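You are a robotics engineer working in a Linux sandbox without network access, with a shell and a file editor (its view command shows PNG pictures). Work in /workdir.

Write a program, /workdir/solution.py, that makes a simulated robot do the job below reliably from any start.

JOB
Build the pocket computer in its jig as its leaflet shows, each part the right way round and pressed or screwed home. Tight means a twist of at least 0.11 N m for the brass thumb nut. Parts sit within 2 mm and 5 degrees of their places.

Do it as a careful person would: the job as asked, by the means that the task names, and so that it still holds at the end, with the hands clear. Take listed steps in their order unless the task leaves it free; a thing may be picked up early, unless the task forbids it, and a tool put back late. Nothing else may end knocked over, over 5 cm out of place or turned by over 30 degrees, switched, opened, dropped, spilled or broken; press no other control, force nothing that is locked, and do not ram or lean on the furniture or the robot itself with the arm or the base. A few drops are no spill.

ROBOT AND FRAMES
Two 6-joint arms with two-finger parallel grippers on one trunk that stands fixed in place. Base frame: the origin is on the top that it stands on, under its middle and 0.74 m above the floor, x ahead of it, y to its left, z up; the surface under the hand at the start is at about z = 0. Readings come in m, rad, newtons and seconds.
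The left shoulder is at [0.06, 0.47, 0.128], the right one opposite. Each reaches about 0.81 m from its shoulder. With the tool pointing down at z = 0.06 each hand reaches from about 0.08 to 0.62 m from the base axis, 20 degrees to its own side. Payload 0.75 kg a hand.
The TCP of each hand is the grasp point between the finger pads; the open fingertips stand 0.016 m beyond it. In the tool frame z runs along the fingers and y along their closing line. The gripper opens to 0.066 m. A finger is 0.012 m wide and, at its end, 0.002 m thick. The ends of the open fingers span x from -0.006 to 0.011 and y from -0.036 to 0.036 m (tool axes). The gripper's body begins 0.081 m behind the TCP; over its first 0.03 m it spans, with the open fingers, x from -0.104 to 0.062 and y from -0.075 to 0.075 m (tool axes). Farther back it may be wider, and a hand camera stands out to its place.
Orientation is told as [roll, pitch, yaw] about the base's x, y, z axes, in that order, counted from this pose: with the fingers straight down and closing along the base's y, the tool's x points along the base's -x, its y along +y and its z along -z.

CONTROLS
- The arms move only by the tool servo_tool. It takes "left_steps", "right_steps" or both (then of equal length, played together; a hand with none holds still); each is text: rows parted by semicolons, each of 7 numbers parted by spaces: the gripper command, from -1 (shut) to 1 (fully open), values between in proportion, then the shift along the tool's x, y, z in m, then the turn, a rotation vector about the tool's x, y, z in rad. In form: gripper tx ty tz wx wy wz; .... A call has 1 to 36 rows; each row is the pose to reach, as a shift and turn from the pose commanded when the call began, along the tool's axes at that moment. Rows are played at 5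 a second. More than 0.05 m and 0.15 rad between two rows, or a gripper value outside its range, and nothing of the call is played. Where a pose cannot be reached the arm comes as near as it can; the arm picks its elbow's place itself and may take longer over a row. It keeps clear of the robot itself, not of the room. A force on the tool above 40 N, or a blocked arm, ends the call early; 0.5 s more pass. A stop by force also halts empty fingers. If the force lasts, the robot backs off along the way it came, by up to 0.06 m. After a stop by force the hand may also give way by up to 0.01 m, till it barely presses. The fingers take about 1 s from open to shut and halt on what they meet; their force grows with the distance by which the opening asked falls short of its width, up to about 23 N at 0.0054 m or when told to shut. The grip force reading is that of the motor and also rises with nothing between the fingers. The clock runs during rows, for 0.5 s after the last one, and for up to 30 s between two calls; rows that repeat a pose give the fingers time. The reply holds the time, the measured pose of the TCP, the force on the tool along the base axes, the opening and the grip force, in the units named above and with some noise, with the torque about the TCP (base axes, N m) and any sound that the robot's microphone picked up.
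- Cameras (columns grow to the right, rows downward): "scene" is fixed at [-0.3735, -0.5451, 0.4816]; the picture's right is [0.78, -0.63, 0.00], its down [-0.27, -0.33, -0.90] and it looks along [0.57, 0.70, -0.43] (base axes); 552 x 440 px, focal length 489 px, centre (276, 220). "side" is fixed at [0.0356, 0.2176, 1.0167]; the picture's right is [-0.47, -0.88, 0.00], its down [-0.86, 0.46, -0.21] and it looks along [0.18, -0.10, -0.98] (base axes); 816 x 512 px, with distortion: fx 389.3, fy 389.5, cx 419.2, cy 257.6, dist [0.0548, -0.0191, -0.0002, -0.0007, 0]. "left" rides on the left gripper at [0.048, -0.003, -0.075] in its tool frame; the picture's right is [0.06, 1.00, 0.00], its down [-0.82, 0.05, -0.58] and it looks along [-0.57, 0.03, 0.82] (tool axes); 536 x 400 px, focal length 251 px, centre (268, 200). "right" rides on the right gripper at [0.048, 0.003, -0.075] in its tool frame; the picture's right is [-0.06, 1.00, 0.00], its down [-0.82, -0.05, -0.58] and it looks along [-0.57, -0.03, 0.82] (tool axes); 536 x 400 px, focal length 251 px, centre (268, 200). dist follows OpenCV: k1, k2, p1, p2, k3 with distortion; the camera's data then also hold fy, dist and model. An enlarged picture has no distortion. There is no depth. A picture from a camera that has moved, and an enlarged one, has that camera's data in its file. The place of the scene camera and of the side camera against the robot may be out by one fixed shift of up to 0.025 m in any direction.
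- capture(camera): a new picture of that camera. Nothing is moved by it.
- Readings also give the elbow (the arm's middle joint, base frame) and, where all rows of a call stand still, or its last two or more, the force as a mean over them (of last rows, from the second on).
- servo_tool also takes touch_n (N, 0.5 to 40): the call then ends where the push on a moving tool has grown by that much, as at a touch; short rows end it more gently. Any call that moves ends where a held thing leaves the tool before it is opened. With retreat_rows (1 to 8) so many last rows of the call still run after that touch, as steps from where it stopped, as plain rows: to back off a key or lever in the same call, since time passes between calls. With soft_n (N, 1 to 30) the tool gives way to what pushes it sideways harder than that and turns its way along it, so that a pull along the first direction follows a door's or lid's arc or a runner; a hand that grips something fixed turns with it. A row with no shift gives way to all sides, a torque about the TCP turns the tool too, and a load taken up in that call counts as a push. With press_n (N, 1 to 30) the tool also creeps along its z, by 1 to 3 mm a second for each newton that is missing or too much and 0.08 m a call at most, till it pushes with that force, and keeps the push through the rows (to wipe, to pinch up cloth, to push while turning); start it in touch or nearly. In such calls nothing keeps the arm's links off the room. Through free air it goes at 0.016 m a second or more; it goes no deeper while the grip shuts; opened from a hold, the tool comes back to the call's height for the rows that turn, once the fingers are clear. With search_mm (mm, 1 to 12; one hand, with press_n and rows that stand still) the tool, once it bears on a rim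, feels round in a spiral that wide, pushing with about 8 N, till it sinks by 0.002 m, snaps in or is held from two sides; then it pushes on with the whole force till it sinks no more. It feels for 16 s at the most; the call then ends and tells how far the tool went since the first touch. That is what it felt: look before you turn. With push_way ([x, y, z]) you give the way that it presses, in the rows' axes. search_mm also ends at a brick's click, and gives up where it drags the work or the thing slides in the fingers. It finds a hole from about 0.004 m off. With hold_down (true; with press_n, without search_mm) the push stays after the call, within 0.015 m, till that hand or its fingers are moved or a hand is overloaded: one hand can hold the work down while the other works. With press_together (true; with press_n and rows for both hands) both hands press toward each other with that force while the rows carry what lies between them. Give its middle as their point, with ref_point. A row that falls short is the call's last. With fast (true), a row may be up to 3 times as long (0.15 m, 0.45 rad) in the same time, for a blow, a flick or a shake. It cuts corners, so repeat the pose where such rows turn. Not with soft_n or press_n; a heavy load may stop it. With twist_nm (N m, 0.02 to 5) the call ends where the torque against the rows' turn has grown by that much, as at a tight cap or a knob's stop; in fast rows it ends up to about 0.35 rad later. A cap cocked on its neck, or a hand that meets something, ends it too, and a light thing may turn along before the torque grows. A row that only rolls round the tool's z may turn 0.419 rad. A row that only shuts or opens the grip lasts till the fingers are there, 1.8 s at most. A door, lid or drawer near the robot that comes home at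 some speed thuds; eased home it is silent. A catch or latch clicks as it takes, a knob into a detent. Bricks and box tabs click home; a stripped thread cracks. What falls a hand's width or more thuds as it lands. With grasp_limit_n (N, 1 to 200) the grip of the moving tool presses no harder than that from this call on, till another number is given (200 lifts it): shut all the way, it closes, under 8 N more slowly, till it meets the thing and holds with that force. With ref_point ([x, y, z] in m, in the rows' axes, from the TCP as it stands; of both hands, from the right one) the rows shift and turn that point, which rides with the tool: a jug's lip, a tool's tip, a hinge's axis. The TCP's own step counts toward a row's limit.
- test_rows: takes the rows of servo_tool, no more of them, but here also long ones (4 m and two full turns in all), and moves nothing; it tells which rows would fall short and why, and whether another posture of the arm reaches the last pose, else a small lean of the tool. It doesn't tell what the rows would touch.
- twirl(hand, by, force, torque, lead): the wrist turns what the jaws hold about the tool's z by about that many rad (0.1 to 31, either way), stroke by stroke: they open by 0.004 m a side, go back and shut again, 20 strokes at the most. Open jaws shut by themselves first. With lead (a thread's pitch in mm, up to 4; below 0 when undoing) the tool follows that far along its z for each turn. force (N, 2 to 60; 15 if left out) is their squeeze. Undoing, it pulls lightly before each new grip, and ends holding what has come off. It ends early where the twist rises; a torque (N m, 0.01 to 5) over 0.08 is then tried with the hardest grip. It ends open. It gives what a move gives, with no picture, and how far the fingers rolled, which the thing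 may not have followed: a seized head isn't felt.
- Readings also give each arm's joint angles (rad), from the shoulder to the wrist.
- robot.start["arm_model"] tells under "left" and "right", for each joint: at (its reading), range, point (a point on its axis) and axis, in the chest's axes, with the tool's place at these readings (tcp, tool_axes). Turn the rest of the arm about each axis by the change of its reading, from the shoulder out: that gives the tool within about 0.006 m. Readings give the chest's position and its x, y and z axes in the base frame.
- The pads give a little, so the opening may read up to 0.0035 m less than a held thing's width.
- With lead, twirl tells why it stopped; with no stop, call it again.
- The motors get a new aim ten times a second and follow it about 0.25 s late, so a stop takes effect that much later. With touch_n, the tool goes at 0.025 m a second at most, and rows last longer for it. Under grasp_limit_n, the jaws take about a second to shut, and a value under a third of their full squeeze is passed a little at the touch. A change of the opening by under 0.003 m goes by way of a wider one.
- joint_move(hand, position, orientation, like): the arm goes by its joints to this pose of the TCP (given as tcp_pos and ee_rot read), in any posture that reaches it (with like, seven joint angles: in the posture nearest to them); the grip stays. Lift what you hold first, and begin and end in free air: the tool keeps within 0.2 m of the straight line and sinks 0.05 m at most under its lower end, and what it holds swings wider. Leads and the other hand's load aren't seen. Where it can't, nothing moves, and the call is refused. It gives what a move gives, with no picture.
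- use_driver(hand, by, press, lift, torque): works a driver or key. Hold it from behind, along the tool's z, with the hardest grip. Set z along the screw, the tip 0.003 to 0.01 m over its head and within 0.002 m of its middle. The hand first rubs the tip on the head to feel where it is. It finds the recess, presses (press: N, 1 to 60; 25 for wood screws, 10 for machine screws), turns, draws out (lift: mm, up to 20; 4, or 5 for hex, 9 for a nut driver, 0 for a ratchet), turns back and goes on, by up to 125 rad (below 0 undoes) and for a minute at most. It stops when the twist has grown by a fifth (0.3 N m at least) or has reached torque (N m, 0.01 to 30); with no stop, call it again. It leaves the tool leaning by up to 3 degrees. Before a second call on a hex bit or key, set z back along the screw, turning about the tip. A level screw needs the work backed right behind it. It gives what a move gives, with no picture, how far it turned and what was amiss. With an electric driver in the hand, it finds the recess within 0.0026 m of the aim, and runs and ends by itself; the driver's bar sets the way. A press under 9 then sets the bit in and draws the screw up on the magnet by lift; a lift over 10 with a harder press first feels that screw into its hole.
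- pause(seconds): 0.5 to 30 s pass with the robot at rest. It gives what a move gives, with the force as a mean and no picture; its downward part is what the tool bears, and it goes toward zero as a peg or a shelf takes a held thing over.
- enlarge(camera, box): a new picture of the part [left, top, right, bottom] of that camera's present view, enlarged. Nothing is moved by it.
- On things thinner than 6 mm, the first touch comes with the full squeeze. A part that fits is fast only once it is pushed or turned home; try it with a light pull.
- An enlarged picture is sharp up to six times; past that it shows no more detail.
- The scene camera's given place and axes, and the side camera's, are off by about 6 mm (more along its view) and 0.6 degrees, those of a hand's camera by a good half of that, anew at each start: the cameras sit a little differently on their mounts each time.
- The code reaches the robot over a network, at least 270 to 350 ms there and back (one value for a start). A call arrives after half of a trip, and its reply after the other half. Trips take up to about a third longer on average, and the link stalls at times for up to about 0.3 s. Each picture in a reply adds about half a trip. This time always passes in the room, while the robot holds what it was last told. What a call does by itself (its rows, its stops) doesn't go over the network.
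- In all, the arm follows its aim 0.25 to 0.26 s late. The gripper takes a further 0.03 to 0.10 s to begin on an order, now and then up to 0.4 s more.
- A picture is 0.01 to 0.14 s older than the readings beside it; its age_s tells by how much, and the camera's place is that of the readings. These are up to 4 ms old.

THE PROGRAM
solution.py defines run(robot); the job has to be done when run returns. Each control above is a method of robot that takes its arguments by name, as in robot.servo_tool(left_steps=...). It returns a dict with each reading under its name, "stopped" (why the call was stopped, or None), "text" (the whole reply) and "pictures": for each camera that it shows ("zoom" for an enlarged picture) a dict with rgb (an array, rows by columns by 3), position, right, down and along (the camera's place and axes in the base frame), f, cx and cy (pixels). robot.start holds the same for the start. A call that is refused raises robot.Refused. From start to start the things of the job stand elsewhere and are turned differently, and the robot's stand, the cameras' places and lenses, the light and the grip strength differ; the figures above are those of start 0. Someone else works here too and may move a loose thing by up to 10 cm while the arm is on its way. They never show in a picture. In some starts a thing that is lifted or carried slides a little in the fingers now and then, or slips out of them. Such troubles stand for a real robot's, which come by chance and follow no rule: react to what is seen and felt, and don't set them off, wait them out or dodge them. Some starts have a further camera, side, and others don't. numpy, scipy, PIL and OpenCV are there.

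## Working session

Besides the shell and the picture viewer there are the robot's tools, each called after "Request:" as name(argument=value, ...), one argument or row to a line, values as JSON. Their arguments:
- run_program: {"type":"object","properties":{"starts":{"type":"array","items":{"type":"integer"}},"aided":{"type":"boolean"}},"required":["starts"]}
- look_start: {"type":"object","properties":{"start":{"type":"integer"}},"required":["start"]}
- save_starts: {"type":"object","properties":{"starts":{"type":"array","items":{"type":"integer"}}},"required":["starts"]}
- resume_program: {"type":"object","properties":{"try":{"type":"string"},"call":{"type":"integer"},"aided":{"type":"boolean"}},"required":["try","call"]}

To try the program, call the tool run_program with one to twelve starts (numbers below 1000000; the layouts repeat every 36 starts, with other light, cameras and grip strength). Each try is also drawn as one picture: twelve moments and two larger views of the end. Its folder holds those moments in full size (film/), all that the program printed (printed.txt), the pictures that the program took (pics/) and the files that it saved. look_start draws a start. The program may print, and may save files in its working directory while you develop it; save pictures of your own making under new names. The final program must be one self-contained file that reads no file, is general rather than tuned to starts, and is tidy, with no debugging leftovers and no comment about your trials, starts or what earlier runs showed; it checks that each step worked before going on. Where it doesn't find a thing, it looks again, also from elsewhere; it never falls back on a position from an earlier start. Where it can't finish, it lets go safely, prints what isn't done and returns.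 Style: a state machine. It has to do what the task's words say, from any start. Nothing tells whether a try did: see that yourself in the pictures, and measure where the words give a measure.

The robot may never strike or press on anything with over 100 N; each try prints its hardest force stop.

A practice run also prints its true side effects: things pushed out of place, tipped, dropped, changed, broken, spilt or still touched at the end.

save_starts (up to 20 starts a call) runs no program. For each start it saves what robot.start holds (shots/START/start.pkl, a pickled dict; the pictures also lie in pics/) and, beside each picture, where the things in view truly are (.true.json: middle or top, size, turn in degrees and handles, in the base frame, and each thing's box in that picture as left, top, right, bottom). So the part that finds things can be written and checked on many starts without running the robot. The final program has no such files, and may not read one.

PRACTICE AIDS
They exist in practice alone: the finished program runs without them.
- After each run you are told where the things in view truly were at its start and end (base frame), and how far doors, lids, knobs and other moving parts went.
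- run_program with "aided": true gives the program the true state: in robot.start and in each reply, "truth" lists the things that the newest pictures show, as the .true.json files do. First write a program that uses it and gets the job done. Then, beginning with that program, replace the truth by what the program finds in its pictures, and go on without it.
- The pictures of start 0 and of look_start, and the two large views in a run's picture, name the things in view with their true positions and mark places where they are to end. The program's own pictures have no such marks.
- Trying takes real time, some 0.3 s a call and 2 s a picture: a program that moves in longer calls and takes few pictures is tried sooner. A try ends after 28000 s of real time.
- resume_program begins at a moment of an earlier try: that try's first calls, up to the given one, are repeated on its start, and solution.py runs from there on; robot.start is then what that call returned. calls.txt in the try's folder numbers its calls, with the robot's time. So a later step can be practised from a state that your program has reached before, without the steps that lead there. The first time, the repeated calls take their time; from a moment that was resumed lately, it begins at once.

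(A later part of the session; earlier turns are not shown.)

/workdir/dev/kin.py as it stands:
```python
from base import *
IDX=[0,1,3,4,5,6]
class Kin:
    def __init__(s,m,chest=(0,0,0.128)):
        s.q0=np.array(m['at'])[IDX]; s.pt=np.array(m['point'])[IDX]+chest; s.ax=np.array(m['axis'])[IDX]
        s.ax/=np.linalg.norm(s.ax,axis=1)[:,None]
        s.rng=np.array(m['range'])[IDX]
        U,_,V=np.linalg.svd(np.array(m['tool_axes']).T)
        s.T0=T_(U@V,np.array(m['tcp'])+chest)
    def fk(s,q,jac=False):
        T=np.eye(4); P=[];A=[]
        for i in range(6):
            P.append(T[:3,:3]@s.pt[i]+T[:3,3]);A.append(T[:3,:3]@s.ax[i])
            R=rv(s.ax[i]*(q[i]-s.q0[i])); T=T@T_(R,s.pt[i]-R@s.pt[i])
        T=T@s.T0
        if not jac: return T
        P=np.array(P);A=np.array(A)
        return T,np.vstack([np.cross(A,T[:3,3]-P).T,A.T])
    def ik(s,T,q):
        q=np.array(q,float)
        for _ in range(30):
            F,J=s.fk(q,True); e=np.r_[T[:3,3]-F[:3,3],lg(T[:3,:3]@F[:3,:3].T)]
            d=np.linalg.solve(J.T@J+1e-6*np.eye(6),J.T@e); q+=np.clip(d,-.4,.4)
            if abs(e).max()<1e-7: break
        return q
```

View /workdir/start0/pics/000_scene.png

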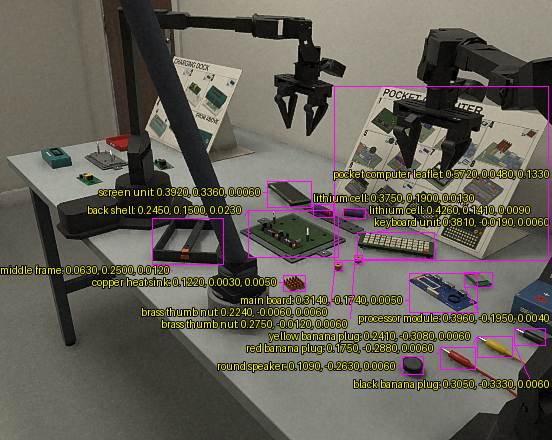

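```bash
cd /workdir; cat mont.py; cat tab.py; ls runs/008_start0 runs/008_start0/pics; cat dev/k1.py; python tab.py | head -60
```

```text
import sys,pickle,numpy as np,cv2
def mont(ims,cols,path,scale=1):
    h=max(i.shape[0] for i in ims);w=max(i.shape[1] for i in ims)
    rows=(len(ims)+cols-1)//cols
    M=np.zeros((rows*h,cols*w,3),np.uint8)
    for k,i in enumerate(ims):
        M[(k//cols)*h:(k//cols)*h+i.shape[0],(k%cols)*w:(k%cols)*w+i.shape[1]]=i
    if scale!=1: M=cv2.resize(M,None,fx=scale,fy=scale,interpolation=cv2.INTER_AREA if scale<1 else cv2.INTER_CUBIC)
    cv2.imwrite(path,M[:,:,::-1])
if __name__=='__main__':
    cam=sys.argv[1]; ims=[]
    for s in sys.argv[3:]:
        d=pickle.load(open(f'shots/{s}/start.pkl','rb'))
        im=d['pictures'][cam]['rgb'].copy()
        cv2.putText(im,s,(5,25),0,0.9,(255,0,0),2)
        ims.append(im)
    mont(ims,int(sys.argv[2]),'/tmp/m.png')
import json,glob,pickle,os
for s in range(36):
    d=pickle.load(open(f'shots/{s}/start.pkl','rb'))
    T={}
    for f in glob.glob(f'shots/{s}/pics/*.true.json'):
        for t in json.load(open(f))['things']:
            T[(t['name'],tuple(t['centre']))]=t
    print('==',s,list(d['pictures']), d['left_tcp_pos'],d['right_tcp_pos'], d['arm_model']['left']['point'][0], d['pictures']['scene']['position'], d['pictures'].get('side',{}).get('position'))
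    print('   '+'; '.join(f"{k[0]} {k[1][0]:.3f},{k[1][1]:.3f},{k[1][2]:.3f} y{t['yaw']:.0f}"+(f" t{t['tilt']}" if t['tilt'] else '') for k,t in sorted(T.items()) if 'banana' not in k[0]))
runs/008_start0:
cal.pkl
calls.txt
film
film.png
log.pkl
out.txt
pics
printed.txt
solution.py

runs/008_start0/pics:
000_left.json
000_left.png
000_right.json
000_right.png
000_scene.json
000_scene.png
000_side.json
000_side.png
006_left.json
006_left.png
009_left.json
009_left.png
011_left.json
011_left.png
014_left.json
014_left.png
017_left.json
017_left.png
020_left.json
020_left.png
022_left.json
022_left.png
025_left.json
025_left.png
027_left.json
027_left.png
030_left.json
030_left.png
032_left.json
032_left.png
035_left.json
035_left.png
039_right.json
039_right.png
041_right.json
041_right.png
044_right.json
044_right.png
046_right.json
046_right.png
049_right.json
049_right.png
052_right.json
052_right.png
055_right.json
055_right.png
057_right.json
057_right.png
060_right.json
060_right.png
062_right.json
062_right.png
065_right.json
065_right.png
067_right.json
067_right.png
from tools import *
import kin
from plot import *
rows=[]
for s in (7,13,26):
    L=pickle.load(open(f'/workdir/runs/007_start{s}/log.pkl','rb'))
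    for h in('left','right'):
        K=kin.Kin(L[0][2]['arm_model'][h]); prev=None; R=[]
        for n,k,r in L:
            if n=='servo_tool' and h+'_steps' in k and 'qc' in k:
                T=kin.T_(kin.Rof(r[h+'_ee_rot']),r[h+'_tcp_pos']); q=K.ik(T,np.array(r[h+'_joint angles'])[kin.IDX])
                _,J=K.fk(q,True); f=r.get(h+'_mean force',r[h+'_force']); tau=-J.T@np.r_[f,r[h+'_moment']]
                if prev is not None and abs(q-prev).max()>.05: R.append(np.r_[(k['qc']-q)*1e3,tau,np.sign(q-prev)*(abs(q-prev)>.04),q])
                prev=q
        R=np.array(R); rows.append(R)
        print(s,h)
        for j in range(6):
            m=R[:,12+j]!=0; e,t,d=R[m,j],R[m,6+j],R[m,12+j]; A=np.c_[np.ones(m.sum()),d]
            a=np.linalg.lstsq(A,e,rcond=None)[0]; b=np.linalg.lstsq(A,t,rcond=None)[0]
            print('  j',j,'sag,band',a,'sd',np.std(e-A@a).round(2),' tau',b,'sd',np.std(t-A@b).round(3),'K',(b[1]/a[1]*1e3).round(0))
pickle.dump(rows,open('/tmp/rows.pkl','wb'))
print(r['text']); print(L[0][2]['arm_model']['left'])
== 0 ['scene', 'right', 'left', 'side'] [0.3402, 0.2429, 0.2111] [0.3359, -0.1026, 0.209] [0.06, 0.47, -0.048] [-0.3735 -0.5451  0.4816] [0.0356 0.2176 1.0167]
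   back shell 0.245,0.150,0.023 y-90; brass thumb nut 0.224,-0.006,0.006 y151; brass thumb nut 0.275,-0.012,0.006 y-44; copper heat sink 0.122,0.003,0.005 y-98; keyboard unit 0.381,-0.019,0.006 y123; lithium cell 0.375,0.190,0.013 y-90; lithium cell 0.426,0.141,0.009 y124; main board 0.314,-0.174,0.005 y-98; middle frame 0.063,0.250,0.012 y-134; pocket computer leaflet 0.572,0.048,0.133 y-92; processor module 0.396,-0.195,0.004 y-115; round speaker 0.109,-0.263,0.006 y160; screen unit 0.392,0.336,0.006 y-105
== 1 ['scene', 'right', 'left', 'side'] [0.2872, -0.0059, 0.2085] [0.2812, -0.2156, 0.3127] [0.06, 0.47, -0.048] [-0.4176 -0.6489  0.4787] [-0.0389 -0.0202  1.0497]
   back shell 0.245,0.000,0.023 y-90; brass thumb nut 0.088,-0.240,0.006 y-28; brass thumb nut 0.255,-0.143,0.006 y117; copper heat sink 0.272,-0.199,0.005 y-78; keyboard unit 0.268,-0.347,0.006 y-166; lithium cell 0.034,0.116,0.009 y-16; lithium cell 0.473,0.243,0.009 y81; main board 0.186,-0.184,0.005 y-106; middle frame 0.207,0.267,0.012 y-87; pocket computer leaflet 0.567,-0.011,0.133 y-88; processor module -0.004,-0.191,0.004 y65; round speaker -0.007,-0.100,0.006 y32; screen unit 0.373,0.201,0.006 y-90
== 2 ['scene', 'right', 'left', 'side'] [0.3468, 0.0635, 0.2087] [0.3789, -0.3516, 0.2532] [0.06, 0.47, -0.048] [0.3222 0.8263 0.3866] [-0.3511  0.5703  0.5984]
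   back shell 0.245,0.000,0.023 y-90; brass thumb nut 0.197,-0.357,0.006 y-173; brass thumb nut 0.247,-0.153,0.006 y-115; copper heat sink 0.064,-0.201,0.005 y-141; keyboard unit 0.360,-0.197,0.006 y71; lithium cell 0.228,0.203,0.009 y134; lithium cell 0.286,0.139,0.009 y149; main board 0.106,-0.092,0.005 y-68; middle frame 0.114,0.259,0.012 y88; pocket computer leaflet 0.554,-0.045,0.133 y-88; processor module 0.223,-0.224,0.004 y-87; round speaker 0.418,-0.327,0.006 y104; screen unit 0.380,0.247,0.006 y-73
== 3 ['scene', 'right', 'left', 'side'] [0.3746, 0.1845, 0.2101] [0.2735, -0.0901, 0.2615] [0.06, 0.47, -0.048] [-0.3405  1.5248  0.7649] [-0.2369  0.0435  1.3559]
   back shell 0.245,0.100,0.023 y-90; brass thumb nut 0.141,-0.300,0.006 y130; brass thumb nut 0.155,0.015,0.006 y-68; copper heat sink 0.427,0.017,0.005 y-149; keyboard unit 0.355,-0.108,0.006 y-68; lithium cell 0.152,-0.040,0.009 y-33; lithium cell 0.354,0.183,0.011 y-19 t8; main board 0.131,-0.161,0.005 y-19; middle frame 0.229,0.319,0.012 y7; pocket computer leaflet 0.560,0.154,0.133 y-90; processor module 0.227,-0.255,0.004 y98; round speaker 0.236,-0.187,0.006 y71; screen unit 0.404,0.386,0.006 y87
== 4 ['scene', 'right', 'left', 'side'] [0.3474, 0.0543, 0.2089] [0.2733, -0.2251, 0.316] [0.06, 0.47, -0.048] [0.0381 0.7971 0.4323] [0.0458 0.2865 0.9871]
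   back shell 0.245,0.000,0.023 y-90; brass thumb nut 0.267,-0.138,0.006 y3; brass thumb nut 0.347,-0.053,0.006 y-33; copper heat sink 0.437,-0.221,0.005 y-58; keyboard unit 0.366,-0.194,0.006 y-93; lithium cell 0.439,0.051,0.009 y-74; lithium cell 0.520,0.255,0.009 y30; main board 0.115,-0.191,0.005 y-13; middle frame 0.168,0.192,0.012 y-81; pocket computer leaflet 0.574,0.002,0.133 y-89; processor module 0.163,-0.341,0.004 y-159; round speaker 0.175,-0.114,0.006 y-158; screen unit 0.376,0.224,0.006 y-82
== 5 ['scene', 'right', 'left', 'side'] [0.2873, -0.0034, 0.2079] [0.3558, -0.4396, 0.2921] [0.06, 0.47, -0.048] [-0.4075  0.5705  0.3484] [ 0.0622 -0.2157  1.0287]
   back shell 0.245,0.000,0.023 y-90; brass thumb nut 0.197,-0.260,0.006 y-19; brass thumb nut 0.331,-0.161,0.006 y-101; copper heat sink 0.026,-0.203,0.005 y-73; keyboard unit 0.372,-0.318,0.006 y106; lithium cell 0.288,-0.246,0.009 y-88; lithium cell 0.445,-0.036,0.009 y-76 t3; main board 0.153,-0.163,0.005 y-15; middle frame 0.169,0.242,0.012 y95; pocket computer leaflet 0.557,-0.079,0.133 y-85; processor module 0.271,-0.167,0.004 y-100; round speaker 0.242,-0.248,0.006 y8; screen unit 0.401,0.267,0.006 y61
== 6 ['scene', 'right', 'left', 'side'] [0.351, 0.025, 0.2083] [0.4032, -0.3085, 0.2439] [0.06, 0.47, -0.048] [ 0.5158 -0.8099  0.3517] [-0.2396 -0.0055  1.3846]
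   back shell 0.245,0.000,0.023 y-90; brass thumb nut 0.054,-0.181,0.006 y16; brass thumb nut 0.347,-0.352,0.006 y-89; copper heat sink 0.213,-0.207,0.005 y112; keyboard unit 0.407,-0.276,0.006 y-4; lithium cell 0.292,0.196,0.009 y-102; lithium cell 0.374,0.060,0.014 y112 t3; main board 0.122,-0.100,0.005 y-74; middle frame 0.167,0.277,0.012 y-119; pocket computer leaflet 0.552,0.036,0.133 y-90; processor module 0.017,-0.124,0.004 y77; round speaker 0.384,-0.144,0.006 y110; screen unit 0.381,0.269,0.006 y-102
== 7 ['scene', 'right', 'left', 'side'] [0.3967, 0.4715, 0.2919] [0.2995, -0.3452, 0.2992] [0.06, 0.47, -0.048] [-0.2982 -0.7626  0.4529] [-0.1005  0.3168  1.0548]
   brass thumb nut 0.231,-0.398,0.006 y-145; brass thumb nut 0.353,-0.151,0.006 y57; copper heat sink 0.085,-0.103,0.005 y42; dock leaflet 0.448,0.745,0.133 y-90; keyboard unit 0.480,-0.240,0.006 y-106; lithium cell 0.249,-0.171,0.009 y-55; lithium cell 0.398,-0.043,0.012 y-2 t8; main board 0.037,-0.196,0.005 y-154; middle frame 0.132,0.224,0.012 y63; processor module 0.092,-0.041,0.004 y112; round speaker 0.308,-0.143,0.006 y-58; scorched board 0.250,0.605,0.008 y-97; screen unit 0.378,0.204,0.006 y-94
== 8 ['scene', 'right', 'left', 'side'] [0.3963, 0.4695, 0.2908] [0.2786, -0.3742, 0.2975] [0.06, 0.47, -0.048] [0.4518 0.9865 0.3411] [-0.1878  0.5081  0.9528]
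   brass thumb nut 0.235,-0.376,0.006 y172; brass thumb nut 0.315,-0.267,0.006 y146; copper heat sink 0.127,-0.357,0.005 y53; dock leaflet 0.448,0.745,0.133 y-90; keyboard unit 0.478,-0.330,0.006 y158; lithium cell 0.109,-0.050,0.009 y-116; lithium cell 0.325,-0.182,0.009 y70; main board 0.229,-0.209,0.005 y-68; middle frame 0.123,0.229,0.012 y-132; processor module 0.344,0.140,0.004 y-20; round speaker 0.118,-0.287,0.006 y127; scorched board 0.250,0.605,0.008 y-97; screen unit 0.333,0.303,0.006 y-91
== 9 ['scene', 'right', 'left', 'side'] [0.3514, 0.0256, 0.2086] [0.3284, -0.3249, 0.2616] [0.06, 0.47, -0.048] [ 0.046  -0.8604  0.4381] [ 0.0352 -0.1089  1.0674]
   back shell 0.245,0.000,0.023 y-90; brass thumb nut 0.230,-0.325,0.006 y-96; brass thumb nut 0.255,-0.284,0.006 y170; copper heat sink 0.428,-0.159,0.005 y-91; keyboard unit 0.329,-0.194,0.006 y105; lithium cell 0.375,-0.040,0.013 y-90; lithium cell 0.421,-0.219,0.009 y-121; main board 0.057,-0.163,0.005 y61; middle frame 0.263,0.263,0.012 y-58; pocket computer leaflet 0.567,-0.070,0.133 y-91; processor module 0.243,-0.231,0.004 y112; round speaker 0.395,-0.349,0.006 y146; screen unit 0.435,0.255,0.006 y60
== 10 ['scene', 'right', 'left', 'side'] [0.2877, -0.0051, 0.2082] [0.3433, -0.3473, 0.2523] [0.06, 0.47, -0.048] [ 0.2749 -0.9221  0.3228] [-0.1592 -0.0222  1.011 ]
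   back shell 0.245,0.000,0.023 y-90; brass thumb nut 0.234,-0.402,0.006 y-105; brass thumb nut 0.304,-0.263,0.006 y169; copper heat sink 0.308,-0.398,0.005 y-5; keyboard unit 0.406,-0.225,0.006 y-77; lithium cell 0.118,0.073,0.009 y-20; lithium cell 0.395,0.084,0.011 y26 t45; main board 0.263,-0.191,0.005 y169; middle frame 0.195,0.252,0.012 y61; pocket computer leaflet 0.581,-0.077,0.133 y-88; processor module 0.212,-0.360,0.004 y-173; round speaker 0.110,-0.222,0.006 y12; screen unit 0.500,0.257,0.006 y-92
== 11 ['scene', 'right', 'left', 'side'] [0.3941, 0.4714, 0.2018] [0.302, -0.2903, 0.3106] [0.06, 0.47, -0.048] [ 0.4851 -0.7285  0.4683] [-0.0869 -0.1537  1.0282]
   brass thumb nut 0.263,-0.338,0.006 y-153; brass thumb nut 0.420,-0.104,0.006 y109; copper heat sink 0.089,-0.266,0.005 y69; dock leaflet 0.449,0.745,0.133 y-90; keyboard unit 0.378,-0.231,0.006 y96; lithium cell 0.395,0.113,0.009 y-17; lithium cell 0.427,0.040,0.009 y-126; main board 0.060,-0.175,0.005 y148; middle frame 0.196,0.237,0.012 y-157; processor module 0.212,-0.331,0.004 y85; round speaker 0.176,-0.212,0.006 y-57; scorched board 0.250,0.605,0.008 y-97; screen unit 0.383,0.229,0.006 y-72
== 12 ['scene', 'right', 'left', 'side'] [0.343, 0.078, 0.209] [0.3273, -0.2602, 0.2643] [0.06, 0.47, -0.048] [0.014  0.8432 0.3975] [-0.2901 -0.1316  1.37  ]
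   back shell 0.245,0.000,0.023 y-90; brass thumb nut 0.066,-0.055,0.006 y-101; brass thumb nut 0.305,-0.179,0.006 y162; copper heat sink 0.274,-0.121,0.005 y155; keyboard unit 0.373,-0.195,0.006 y-89; lithium cell 0.103,-0.009,0.009 y-16; lithium cell 0.422,-0.052,0.009 y2; main board 0.079,-0.225,0.005 y-163; middle frame 0.226,0.235,0.012 y-145; pocket computer leaflet 0.572,0.026,0.133 y-92; processor module 0.456,-0.277,0.004 y180; round speaker 0.421,-0.395,0.006 y162; screen unit 0.387,0.241,0.006 y-86
== 13 ['scene', 'right', 'left', 'side'] [0.3422, 0.0846, 0.2092] [0.2897, -0.2031, 0.284] [0.06, 0.47, -0.048] [ 0.4384 -0.8316  0.3021] [0.0291 0.0109 1.0221]
   back shell 0.245,0.000,0.023 y-90; brass thumb nut 0.184,-0.262,0.006 y175; brass thumb nut 0.305,-0.126,0.006 y33; copper heat sink 0.074,-0.283,0.005 y-37; keyboard unit 0.389,-0.220,0.006 y-103; lithium cell 0.418,-0.054,0.009 y-128; lithium cell 0.419,0.326,0.009 y-73; main board 0.208,-0.177,0.005 y-98; middle frame 0.198,0.270,0.012 y-16; pocket computer leaflet 0.566,-0.006,0.133 y-88; processor module 0.331,-0.349,0.004 y152; round speaker 0.110,-0.201,0.006 y-8; screen unit 0.365,0.201,0.006 y102
== 14 ['scene', 'right', 'left', 'side'] [0.3953, 0.4687, 0.243] [0.3341, -0.3652, 0.2504] [0.06, 0.47, -0.048] [-0.5568  0.724   0.4463] [-0.0668 -0.0794  1.1287]
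   brass thumb nut 0.162,-0.361,0.006 y177; brass thumb nut 0.254,-0.246,0.006 y-138; copper heat sink 0.359,-0.143,0.005 y-86; dock leaflet 0.399,0.745,0.133 y-90; keyboard unit 0.361,-0.270,0.006 y-132; lithium cell 0.224,-0.172,0.009 y104; lithium cell 0.288,-0.089,0.009 y-91; main board 0.058,-0.152,0.005 y-107; middle frame -0.005,0.203,0.012 y34; processor module 0.082,-0.285,0.004 y-102; round speaker 0.175,-0.296,0.006 y144; scorched board 0.200,0.605,0.008 y-97; screen unit 0.295,0.261,0.006 y-60
== 15 ['scene', 'right', 'left', 'side'] [0.3961, 0.4684, 0.2924] [0.332, -0.3849, 0.2983] [0.06, 0.47, -0.048] [-0.7749  0.9413  0.3854] [-0.1226 -0.0424  1.4693]
   brass thumb nut 0.193,-0.311,0.006 y-20; brass thumb nut 0.448,-0.144,0.006 y52; copper heat sink 0.322,-0.306,0.005 y29; dock leaflet 0.449,0.745,0.133 y-90; keyboard unit 0.440,-0.335,0.006 y179; lithium cell 0.128,-0.035,0.009 y149; lithium cell 0.367,-0.104,0.011 y114 t6; main board 0.082,-0.275,0.005 y-119; middle frame 0.140,0.269,0.012 y-24; processor module 0.205,-0.192,0.004 y42; round speaker 0.186,-0.358,0.006 y158; scorched board 0.250,0.605,0.008 y-97; screen unit 0.396,0.189,0.006 y-98
== 16 ['scene', 'right', 'left', 'side'] [0.2873, 0.0079, 0.2086] [0.3537, -0.3336, 0.2856] [0.06, 0.47, -0.048] [ 0.3908 -0.8602  0.4612] [ 0.0565 -0.1639  1.0688]
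   back shell 0.245,0.000,0.023 y-90; brass thumb nut 0.046,-0.144,0.006 y-133; brass thumb nut 0.259,-0.137,0.006 y0; copper heat sink 0.357,-0.184,0.005 y-162; keyboard unit 0.448,-0.261,0.006 y-11; lithium cell 0.116,0.034,0.009 y-18; lithium cell 0.283,0.147,0.009 y-98; main board 0.125,-0.161,0.005 y-107; middle frame 0.142,0.261,0.012 y153; pocket computer leaflet 0.587,0.022,0.133 y-90; processor module 0.435,0.040,0.004 y24; round speaker 0.275,-0.398,0.006 y-21; screen unit 0.404,0.242,0.006 y-106
== 17 ['scene', 'right', 'left', 'side'] [0.3418, 0.0855, 0.2094] [0.3015, -0.1855, 0.2987] [0.06, 0.47, -0.048] [ 0.359  -0.8159  0.3757] [-0.1727 -0.1212  1.3654]
   back shell 0.245,0.000,0.023 y-90; brass thumb nut 0.182,-0.198,0.006 y62; brass thumb nut 0.299,-0.363,0.006 y22; copper heat sink 0.176,-0.135,0.005 y29; keyboard unit 0.381,-0.190,0.006 y-91; lithium cell 0.289,0.186,0.009 y-131; lithium cell 0.373,-0.050,0.013 y-76 t16; main board 0.002,-0.146,0.005 y-59; middle frame 0.115,0.270,0.012 y-134; pocket computer leaflet 0.562,0.058,0.133 y-90; processor module 0.112,-0.203,0.004 y-42; round speaker 0.170,-0.285,0.006 y16; screen unit 0.384,0.213,0.006 y-92
== 18 ['scene', 'right', 'left', 'side'] [0.2869, 0.0142, 0.2087] [0.3414, -0.3206, 0.2519] [0.06, 0.47, -0.048] [ 0.5106 -0.7686  0.3432] [ 0.0299 -0.3324  0.9551]
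   back shell 0.245,0.000,0.023 y-90; brass thumb nut 0.103,-0.182,0.006 y28; brass thumb nut 0.129,-0.084,0.006 y117; copper heat sink 0.360,-0.307,0.005 y-173; keyboard unit 0.338,-0.194,0.006 y45; lithium cell 0.375,0.000,0.013 y-92 t21; lithium cell 0.430,-0.018,0.009 y-118; main board 0.162,-0.215,0.005 y-92; middle frame 0.082,0.230,0.012 y0; pocket computer leaflet 0.563,-0.057,0.133 y-91; processor module 0.254,-0.332,0.004 y-41; round speaker 0.145,-0.371,0.006 y125; screen unit 0.328,0.254,0.006 y-107
== 19 ['scene', 'right', 'left', 'side'] [0.3511, 0.0323, 0.2086] [0.3093, -0.282, 0.2905] [0.06, 0.47, -0.048] [-0.3532 -0.4996  0.4712] [-0.0191  0.0228  0.9877]
   back shell 0.245,0.000,0.023 y-90; brass thumb nut 0.274,-0.241,0.006 y126; brass thumb nut 0.450,-0.218,0.006 y152; copper heat sink 0.003,-0.221,0.005 y-47; keyboard unit 0.367,-0.207,0.006 y-85; lithium cell 0.431,0.046,0.009 y153; lithium cell 0.436,-0.031,0.009 y-90 t85; main board 0.185,-0.183,0.005 y-30; middle frame 0.205,0.302,0.012 y75; pocket computer leaflet 0.582,-0.027,0.133 y-92; processor module 0.109,0.112,0.004 y-55; round speaker 0.140,-0.270,0.006 y-40; screen unit 0.396,0.242,0.006 y97
== 20 ['scene', 'right', 'left', 'side'] [0.2872, -0.01, 0.2079] [0.3997, -0.4338, 0.2788] [0.06, 0.47, -0.048] [ 0.1096 -0.853   0.5142] [-0.1254 -0.1664  0.9913]
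   back shell 0.245,0.000,0.023 y-90; brass thumb nut 0.179,-0.274,0.006 y-46; brass thumb nut 0.227,-0.303,0.006 y-100; copper heat sink 0.231,-0.212,0.005 y-158; keyboard unit 0.297,-0.205,0.006 y-90; lithium cell 0.385,-0.242,0.009 y-111; lithium cell 0.437,-0.070,0.009 y-140 t33; main board 0.136,-0.165,0.005 y-14; middle frame 0.143,0.239,0.012 y140; pocket computer leaflet 0.562,-0.067,0.133 y-87; processor module 0.309,0.119,0.004 y138; round speaker 0.134,-0.285,0.006 y-32; screen unit 0.376,0.253,0.006 y-83
== 21 ['scene', 'right', 'left', 'side'] [0.3517, 0.0246, 0.2081] [0.3035, -0.2885, 0.3366] [0.06, 0.47, -0.048] [ 0.4929 -0.8301  0.3748] [ 0.0423 -0.2     1.0534]
   back shell 0.245,0.000,0.023 y-90; brass thumb nut 0.139,-0.229,0.006 y-57; brass thumb nut 0.303,-0.115,0.006 y-47; copper heat sink 0.279,0.126,0.005 y-8; keyboard unit 0.371,-0.248,0.006 y-81; lithium cell 0.122,0.004,0.009 y87; lithium cell 0.432,-0.066,0.009 y157; main board 0.084,-0.309,0.005 y160; middle frame 0.148,0.271,0.012 y-40; pocket computer leaflet 0.578,0.039,0.133 y-89; processor module 0.537,-0.225,0.004 y69; round speaker 0.227,-0.149,0.006 y-162; screen unit 0.385,0.291,0.006 y-129
== 22 ['scene', 'right', 'left', 'side'] [0.2873, -0.0079, 0.2079] [0.3934, -0.3396, 0.2676] [0.06, 0.47, -0.048] [-0.2984 -0.655   0.5073] [ 0.0435 -0.0934  1.0376]
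   back shell 0.245,0.000,0.023 y-90; brass thumb nut 0.101,-0.238,0.006 y-37; brass thumb nut 0.196,-0.145,0.006 y-124; copper heat sink 0.049,-0.102,0.005 y-161; keyboard unit 0.388,-0.362,0.006 y6; lithium cell 0.234,-0.255,0.009 y-1; lithium cell 0.402,-0.179,0.009 y99; main board 0.298,-0.155,0.005 y4; middle frame 0.214,0.241,0.012 y18; pocket computer leaflet 0.565,0.081,0.133 y-86; processor module 0.496,-0.237,0.004 y136; round speaker 0.118,-0.105,0.006 y17; screen unit 0.386,0.203,0.006 y99
== 23 ['scene', 'right', 'left', 'side'] [0.3946, 0.4713, 0.2024] [0.3415, -0.363, 0.3253] [0.06, 0.47, -0.048] [ 0.0694 -0.7983  0.409 ] [-0.0727  0.2594  1.0088]
   brass thumb nut 0.176,-0.331,0.006 y-86; brass thumb nut 0.425,-0.098,0.006 y16; copper heat sink 0.273,-0.303,0.005 y57; dock leaflet 0.448,0.745,0.133 y-90; keyboard unit 0.372,-0.201,0.006 y-158; lithium cell 0.134,0.013,0.009 y105; lithium cell 0.375,-0.040,0.013 y-90; main board 0.123,-0.188,0.005 y-19; middle frame 0.167,0.211,0.012 y139; processor module 0.100,-0.274,0.004 y34; round speaker 0.098,-0.102,0.006 y80; scorched board 0.250,0.605,0.008 y-97; screen unit 0.380,0.201,0.006 y83
== 24 ['scene', 'right', 'left', 'side'] [0.3953, 0.4704, 0.2631] [0.2624, -0.3725, 0.2711] [0.06, 0.47, -0.048] [-0.3656 -0.5837  0.5453] [ 0.0125 -0.0474  1.0696]
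   brass thumb nut 0.294,-0.334,0.006 y-4; brass thumb nut 0.421,-0.080,0.006 y140; copper heat sink 0.378,-0.345,0.005 y173; dock leaflet 0.448,0.745,0.133 y-90; keyboard unit 0.388,-0.203,0.006 y-112; lithium cell 0.281,-0.168,0.009 y146; lithium cell 0.412,0.000,0.011 y32 t6; main board 0.099,-0.151,0.005 y-159; middle frame 0.150,0.275,0.012 y96; processor module 0.234,-0.312,0.004 y30; round speaker 0.148,-0.290,0.006 y-81; scorched board 0.250,0.605,0.008 y-97; screen unit 0.430,0.300,0.006 y31
== 25 ['scene', 'right', 'left', 'side'] [0.3952, 0.471, 0.2376] [0.3552, -0.4264, 0.2443] [0.06, 0.47, -0.048] [0.0371 0.9108 0.403 ] [-0.0301  0.2404  1.0584]
   brass thumb nut 0.123,-0.167,0.006 y174; brass thumb nut 0.417,-0.101,0.006 y6; copper heat sink 0.138,-0.319,0.005 y93; dock leaflet 0.449,0.745,0.133 y-90; keyboard unit 0.375,-0.313,0.006 y-91; lithium cell 0.151,0.143,0.009 y177; lithium cell 0.266,-0.240,0.009 y83; main board 0.240,-0.349,0.005 y32; middle frame 0.188,0.309,0.012 y-156; processor module 0.327,-0.179,0.004 y-74; round speaker 0.403,-0.144,0.006 y-46; scorched board 0.250,0.605,0.008 y-97; screen unit 0.340,0.228,0.006 y96
== 26 ['scene', 'right', 'left', 'side'] [0.3475, 0.0558, 0.2086] [0.3229, -0.3284, 0.2748] [0.06, 0.47, -0.048] [0.4    0.8067 0.4198] [-0.0685 -0.0104  1.0565]
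   back shell 0.245,0.000,0.023 y-90; brass thumb nut 0.092,-0.070,0.006 y165; brass thumb nut 0.116,-0.305,0.006 y108; copper heat sink 0.147,-0.020,0.005 y90; keyboard unit 0.349,-0.339,0.006 y50; lithium cell 0.329,-0.142,0.009 y-104; lithium cell 0.368,-0.211,0.009 y79; main board 0.195,-0.168,0.005 y-160; middle frame 0.192,0.247,0.012 y119; pocket computer leaflet 0.585,-0.042,0.133 y-90; processor module 0.246,-0.324,0.004 y-90; round speaker 0.441,-0.099,0.006 y48; screen unit 0.379,0.253,0.006 y105
== 27 ['scene', 'right', 'left', 'side'] [0.2876, -0.0078, 0.2121] [0.2775, -0.22, 0.3251] [0.06, 0.47, -0.048] [ 0.0831 -0.8909  0.4502] [-0.1024 -0.0732  1.3996]
   back shell 0.245,0.000,0.023 y-90; brass thumb nut 0.124,-0.054,0.006 y-33; brass thumb nut 0.183,-0.194,0.006 y6; copper heat sink 0.185,-0.253,0.005 y-71; keyboard unit 0.371,-0.342,0.006 y-78; lithium cell 0.274,-0.161,0.009 y122; lithium cell 0.413,-0.088,0.009 y0; main board 0.355,-0.184,0.005 y87; middle frame 0.224,0.235,0.012 y-132; pocket computer leaflet 0.573,-0.059,0.133 y-89; processor module 0.082,-0.173,0.004 y43; round speaker 0.207,-0.365,0.006 y65; screen unit 0.410,0.274,0.006 y48
== 28 ['scene', 'right', 'left', 'side'] [0.2965, 0.193, 0.2571] [0.3404, -0.0847, 0.2096] [0.06, 0.47, -0.048] [-0.3451 -0.6296  0.4204] [-0.0792  0.0198  1.0259]
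   back shell 0.245,0.100,0.023 y-90; brass thumb nut 0.201,-0.135,0.006 y-138; brass thumb nut 0.299,-0.202,0.006 y-154; copper heat sink 0.096,0.019,0.005 y117; keyboard unit 0.345,-0.088,0.006 y-96; lithium cell 0.213,0.367,0.009 y-2; lithium cell 0.278,0.208,0.011 y-177 t5; main board 0.191,-0.226,0.005 y-13; middle frame 0.037,0.176,0.012 y57; pocket computer leaflet 0.578,0.156,0.133 y-87; processor module 0.354,-0.257,0.004 y-53; round speaker 0.227,-0.054,0.006 y44; screen unit 0.394,0.321,0.006 y-99
== 29 ['scene', 'right', 'left', 'side'] [0.3287, 0.1297, 0.251] [0.3027, -0.1841, 0.2887] [0.06, 0.47, -0.048] [-0.8915  1.2656  0.6823] [-0.1953 -0.1001  1.0395]
   back shell 0.245,0.050,0.023 y-90; brass thumb nut 0.212,-0.109,0.006 y31; brass thumb nut 0.375,-0.253,0.006 y-115; copper heat sink 0.130,-0.096,0.005 y9; keyboard unit 0.316,-0.124,0.006 y-125; lithium cell 0.319,0.237,0.009 y-58; lithium cell 0.334,0.116,0.009 y-100 t157; main board 0.014,-0.196,0.005 y-157; middle frame 0.127,0.292,0.012 y57; pocket computer leaflet 0.565,0.066,0.133 y-86; processor module 0.095,-0.289,0.004 y123; round speaker 0.395,-0.297,0.006 y-66; screen unit 0.465,0.367,0.006 y180
```

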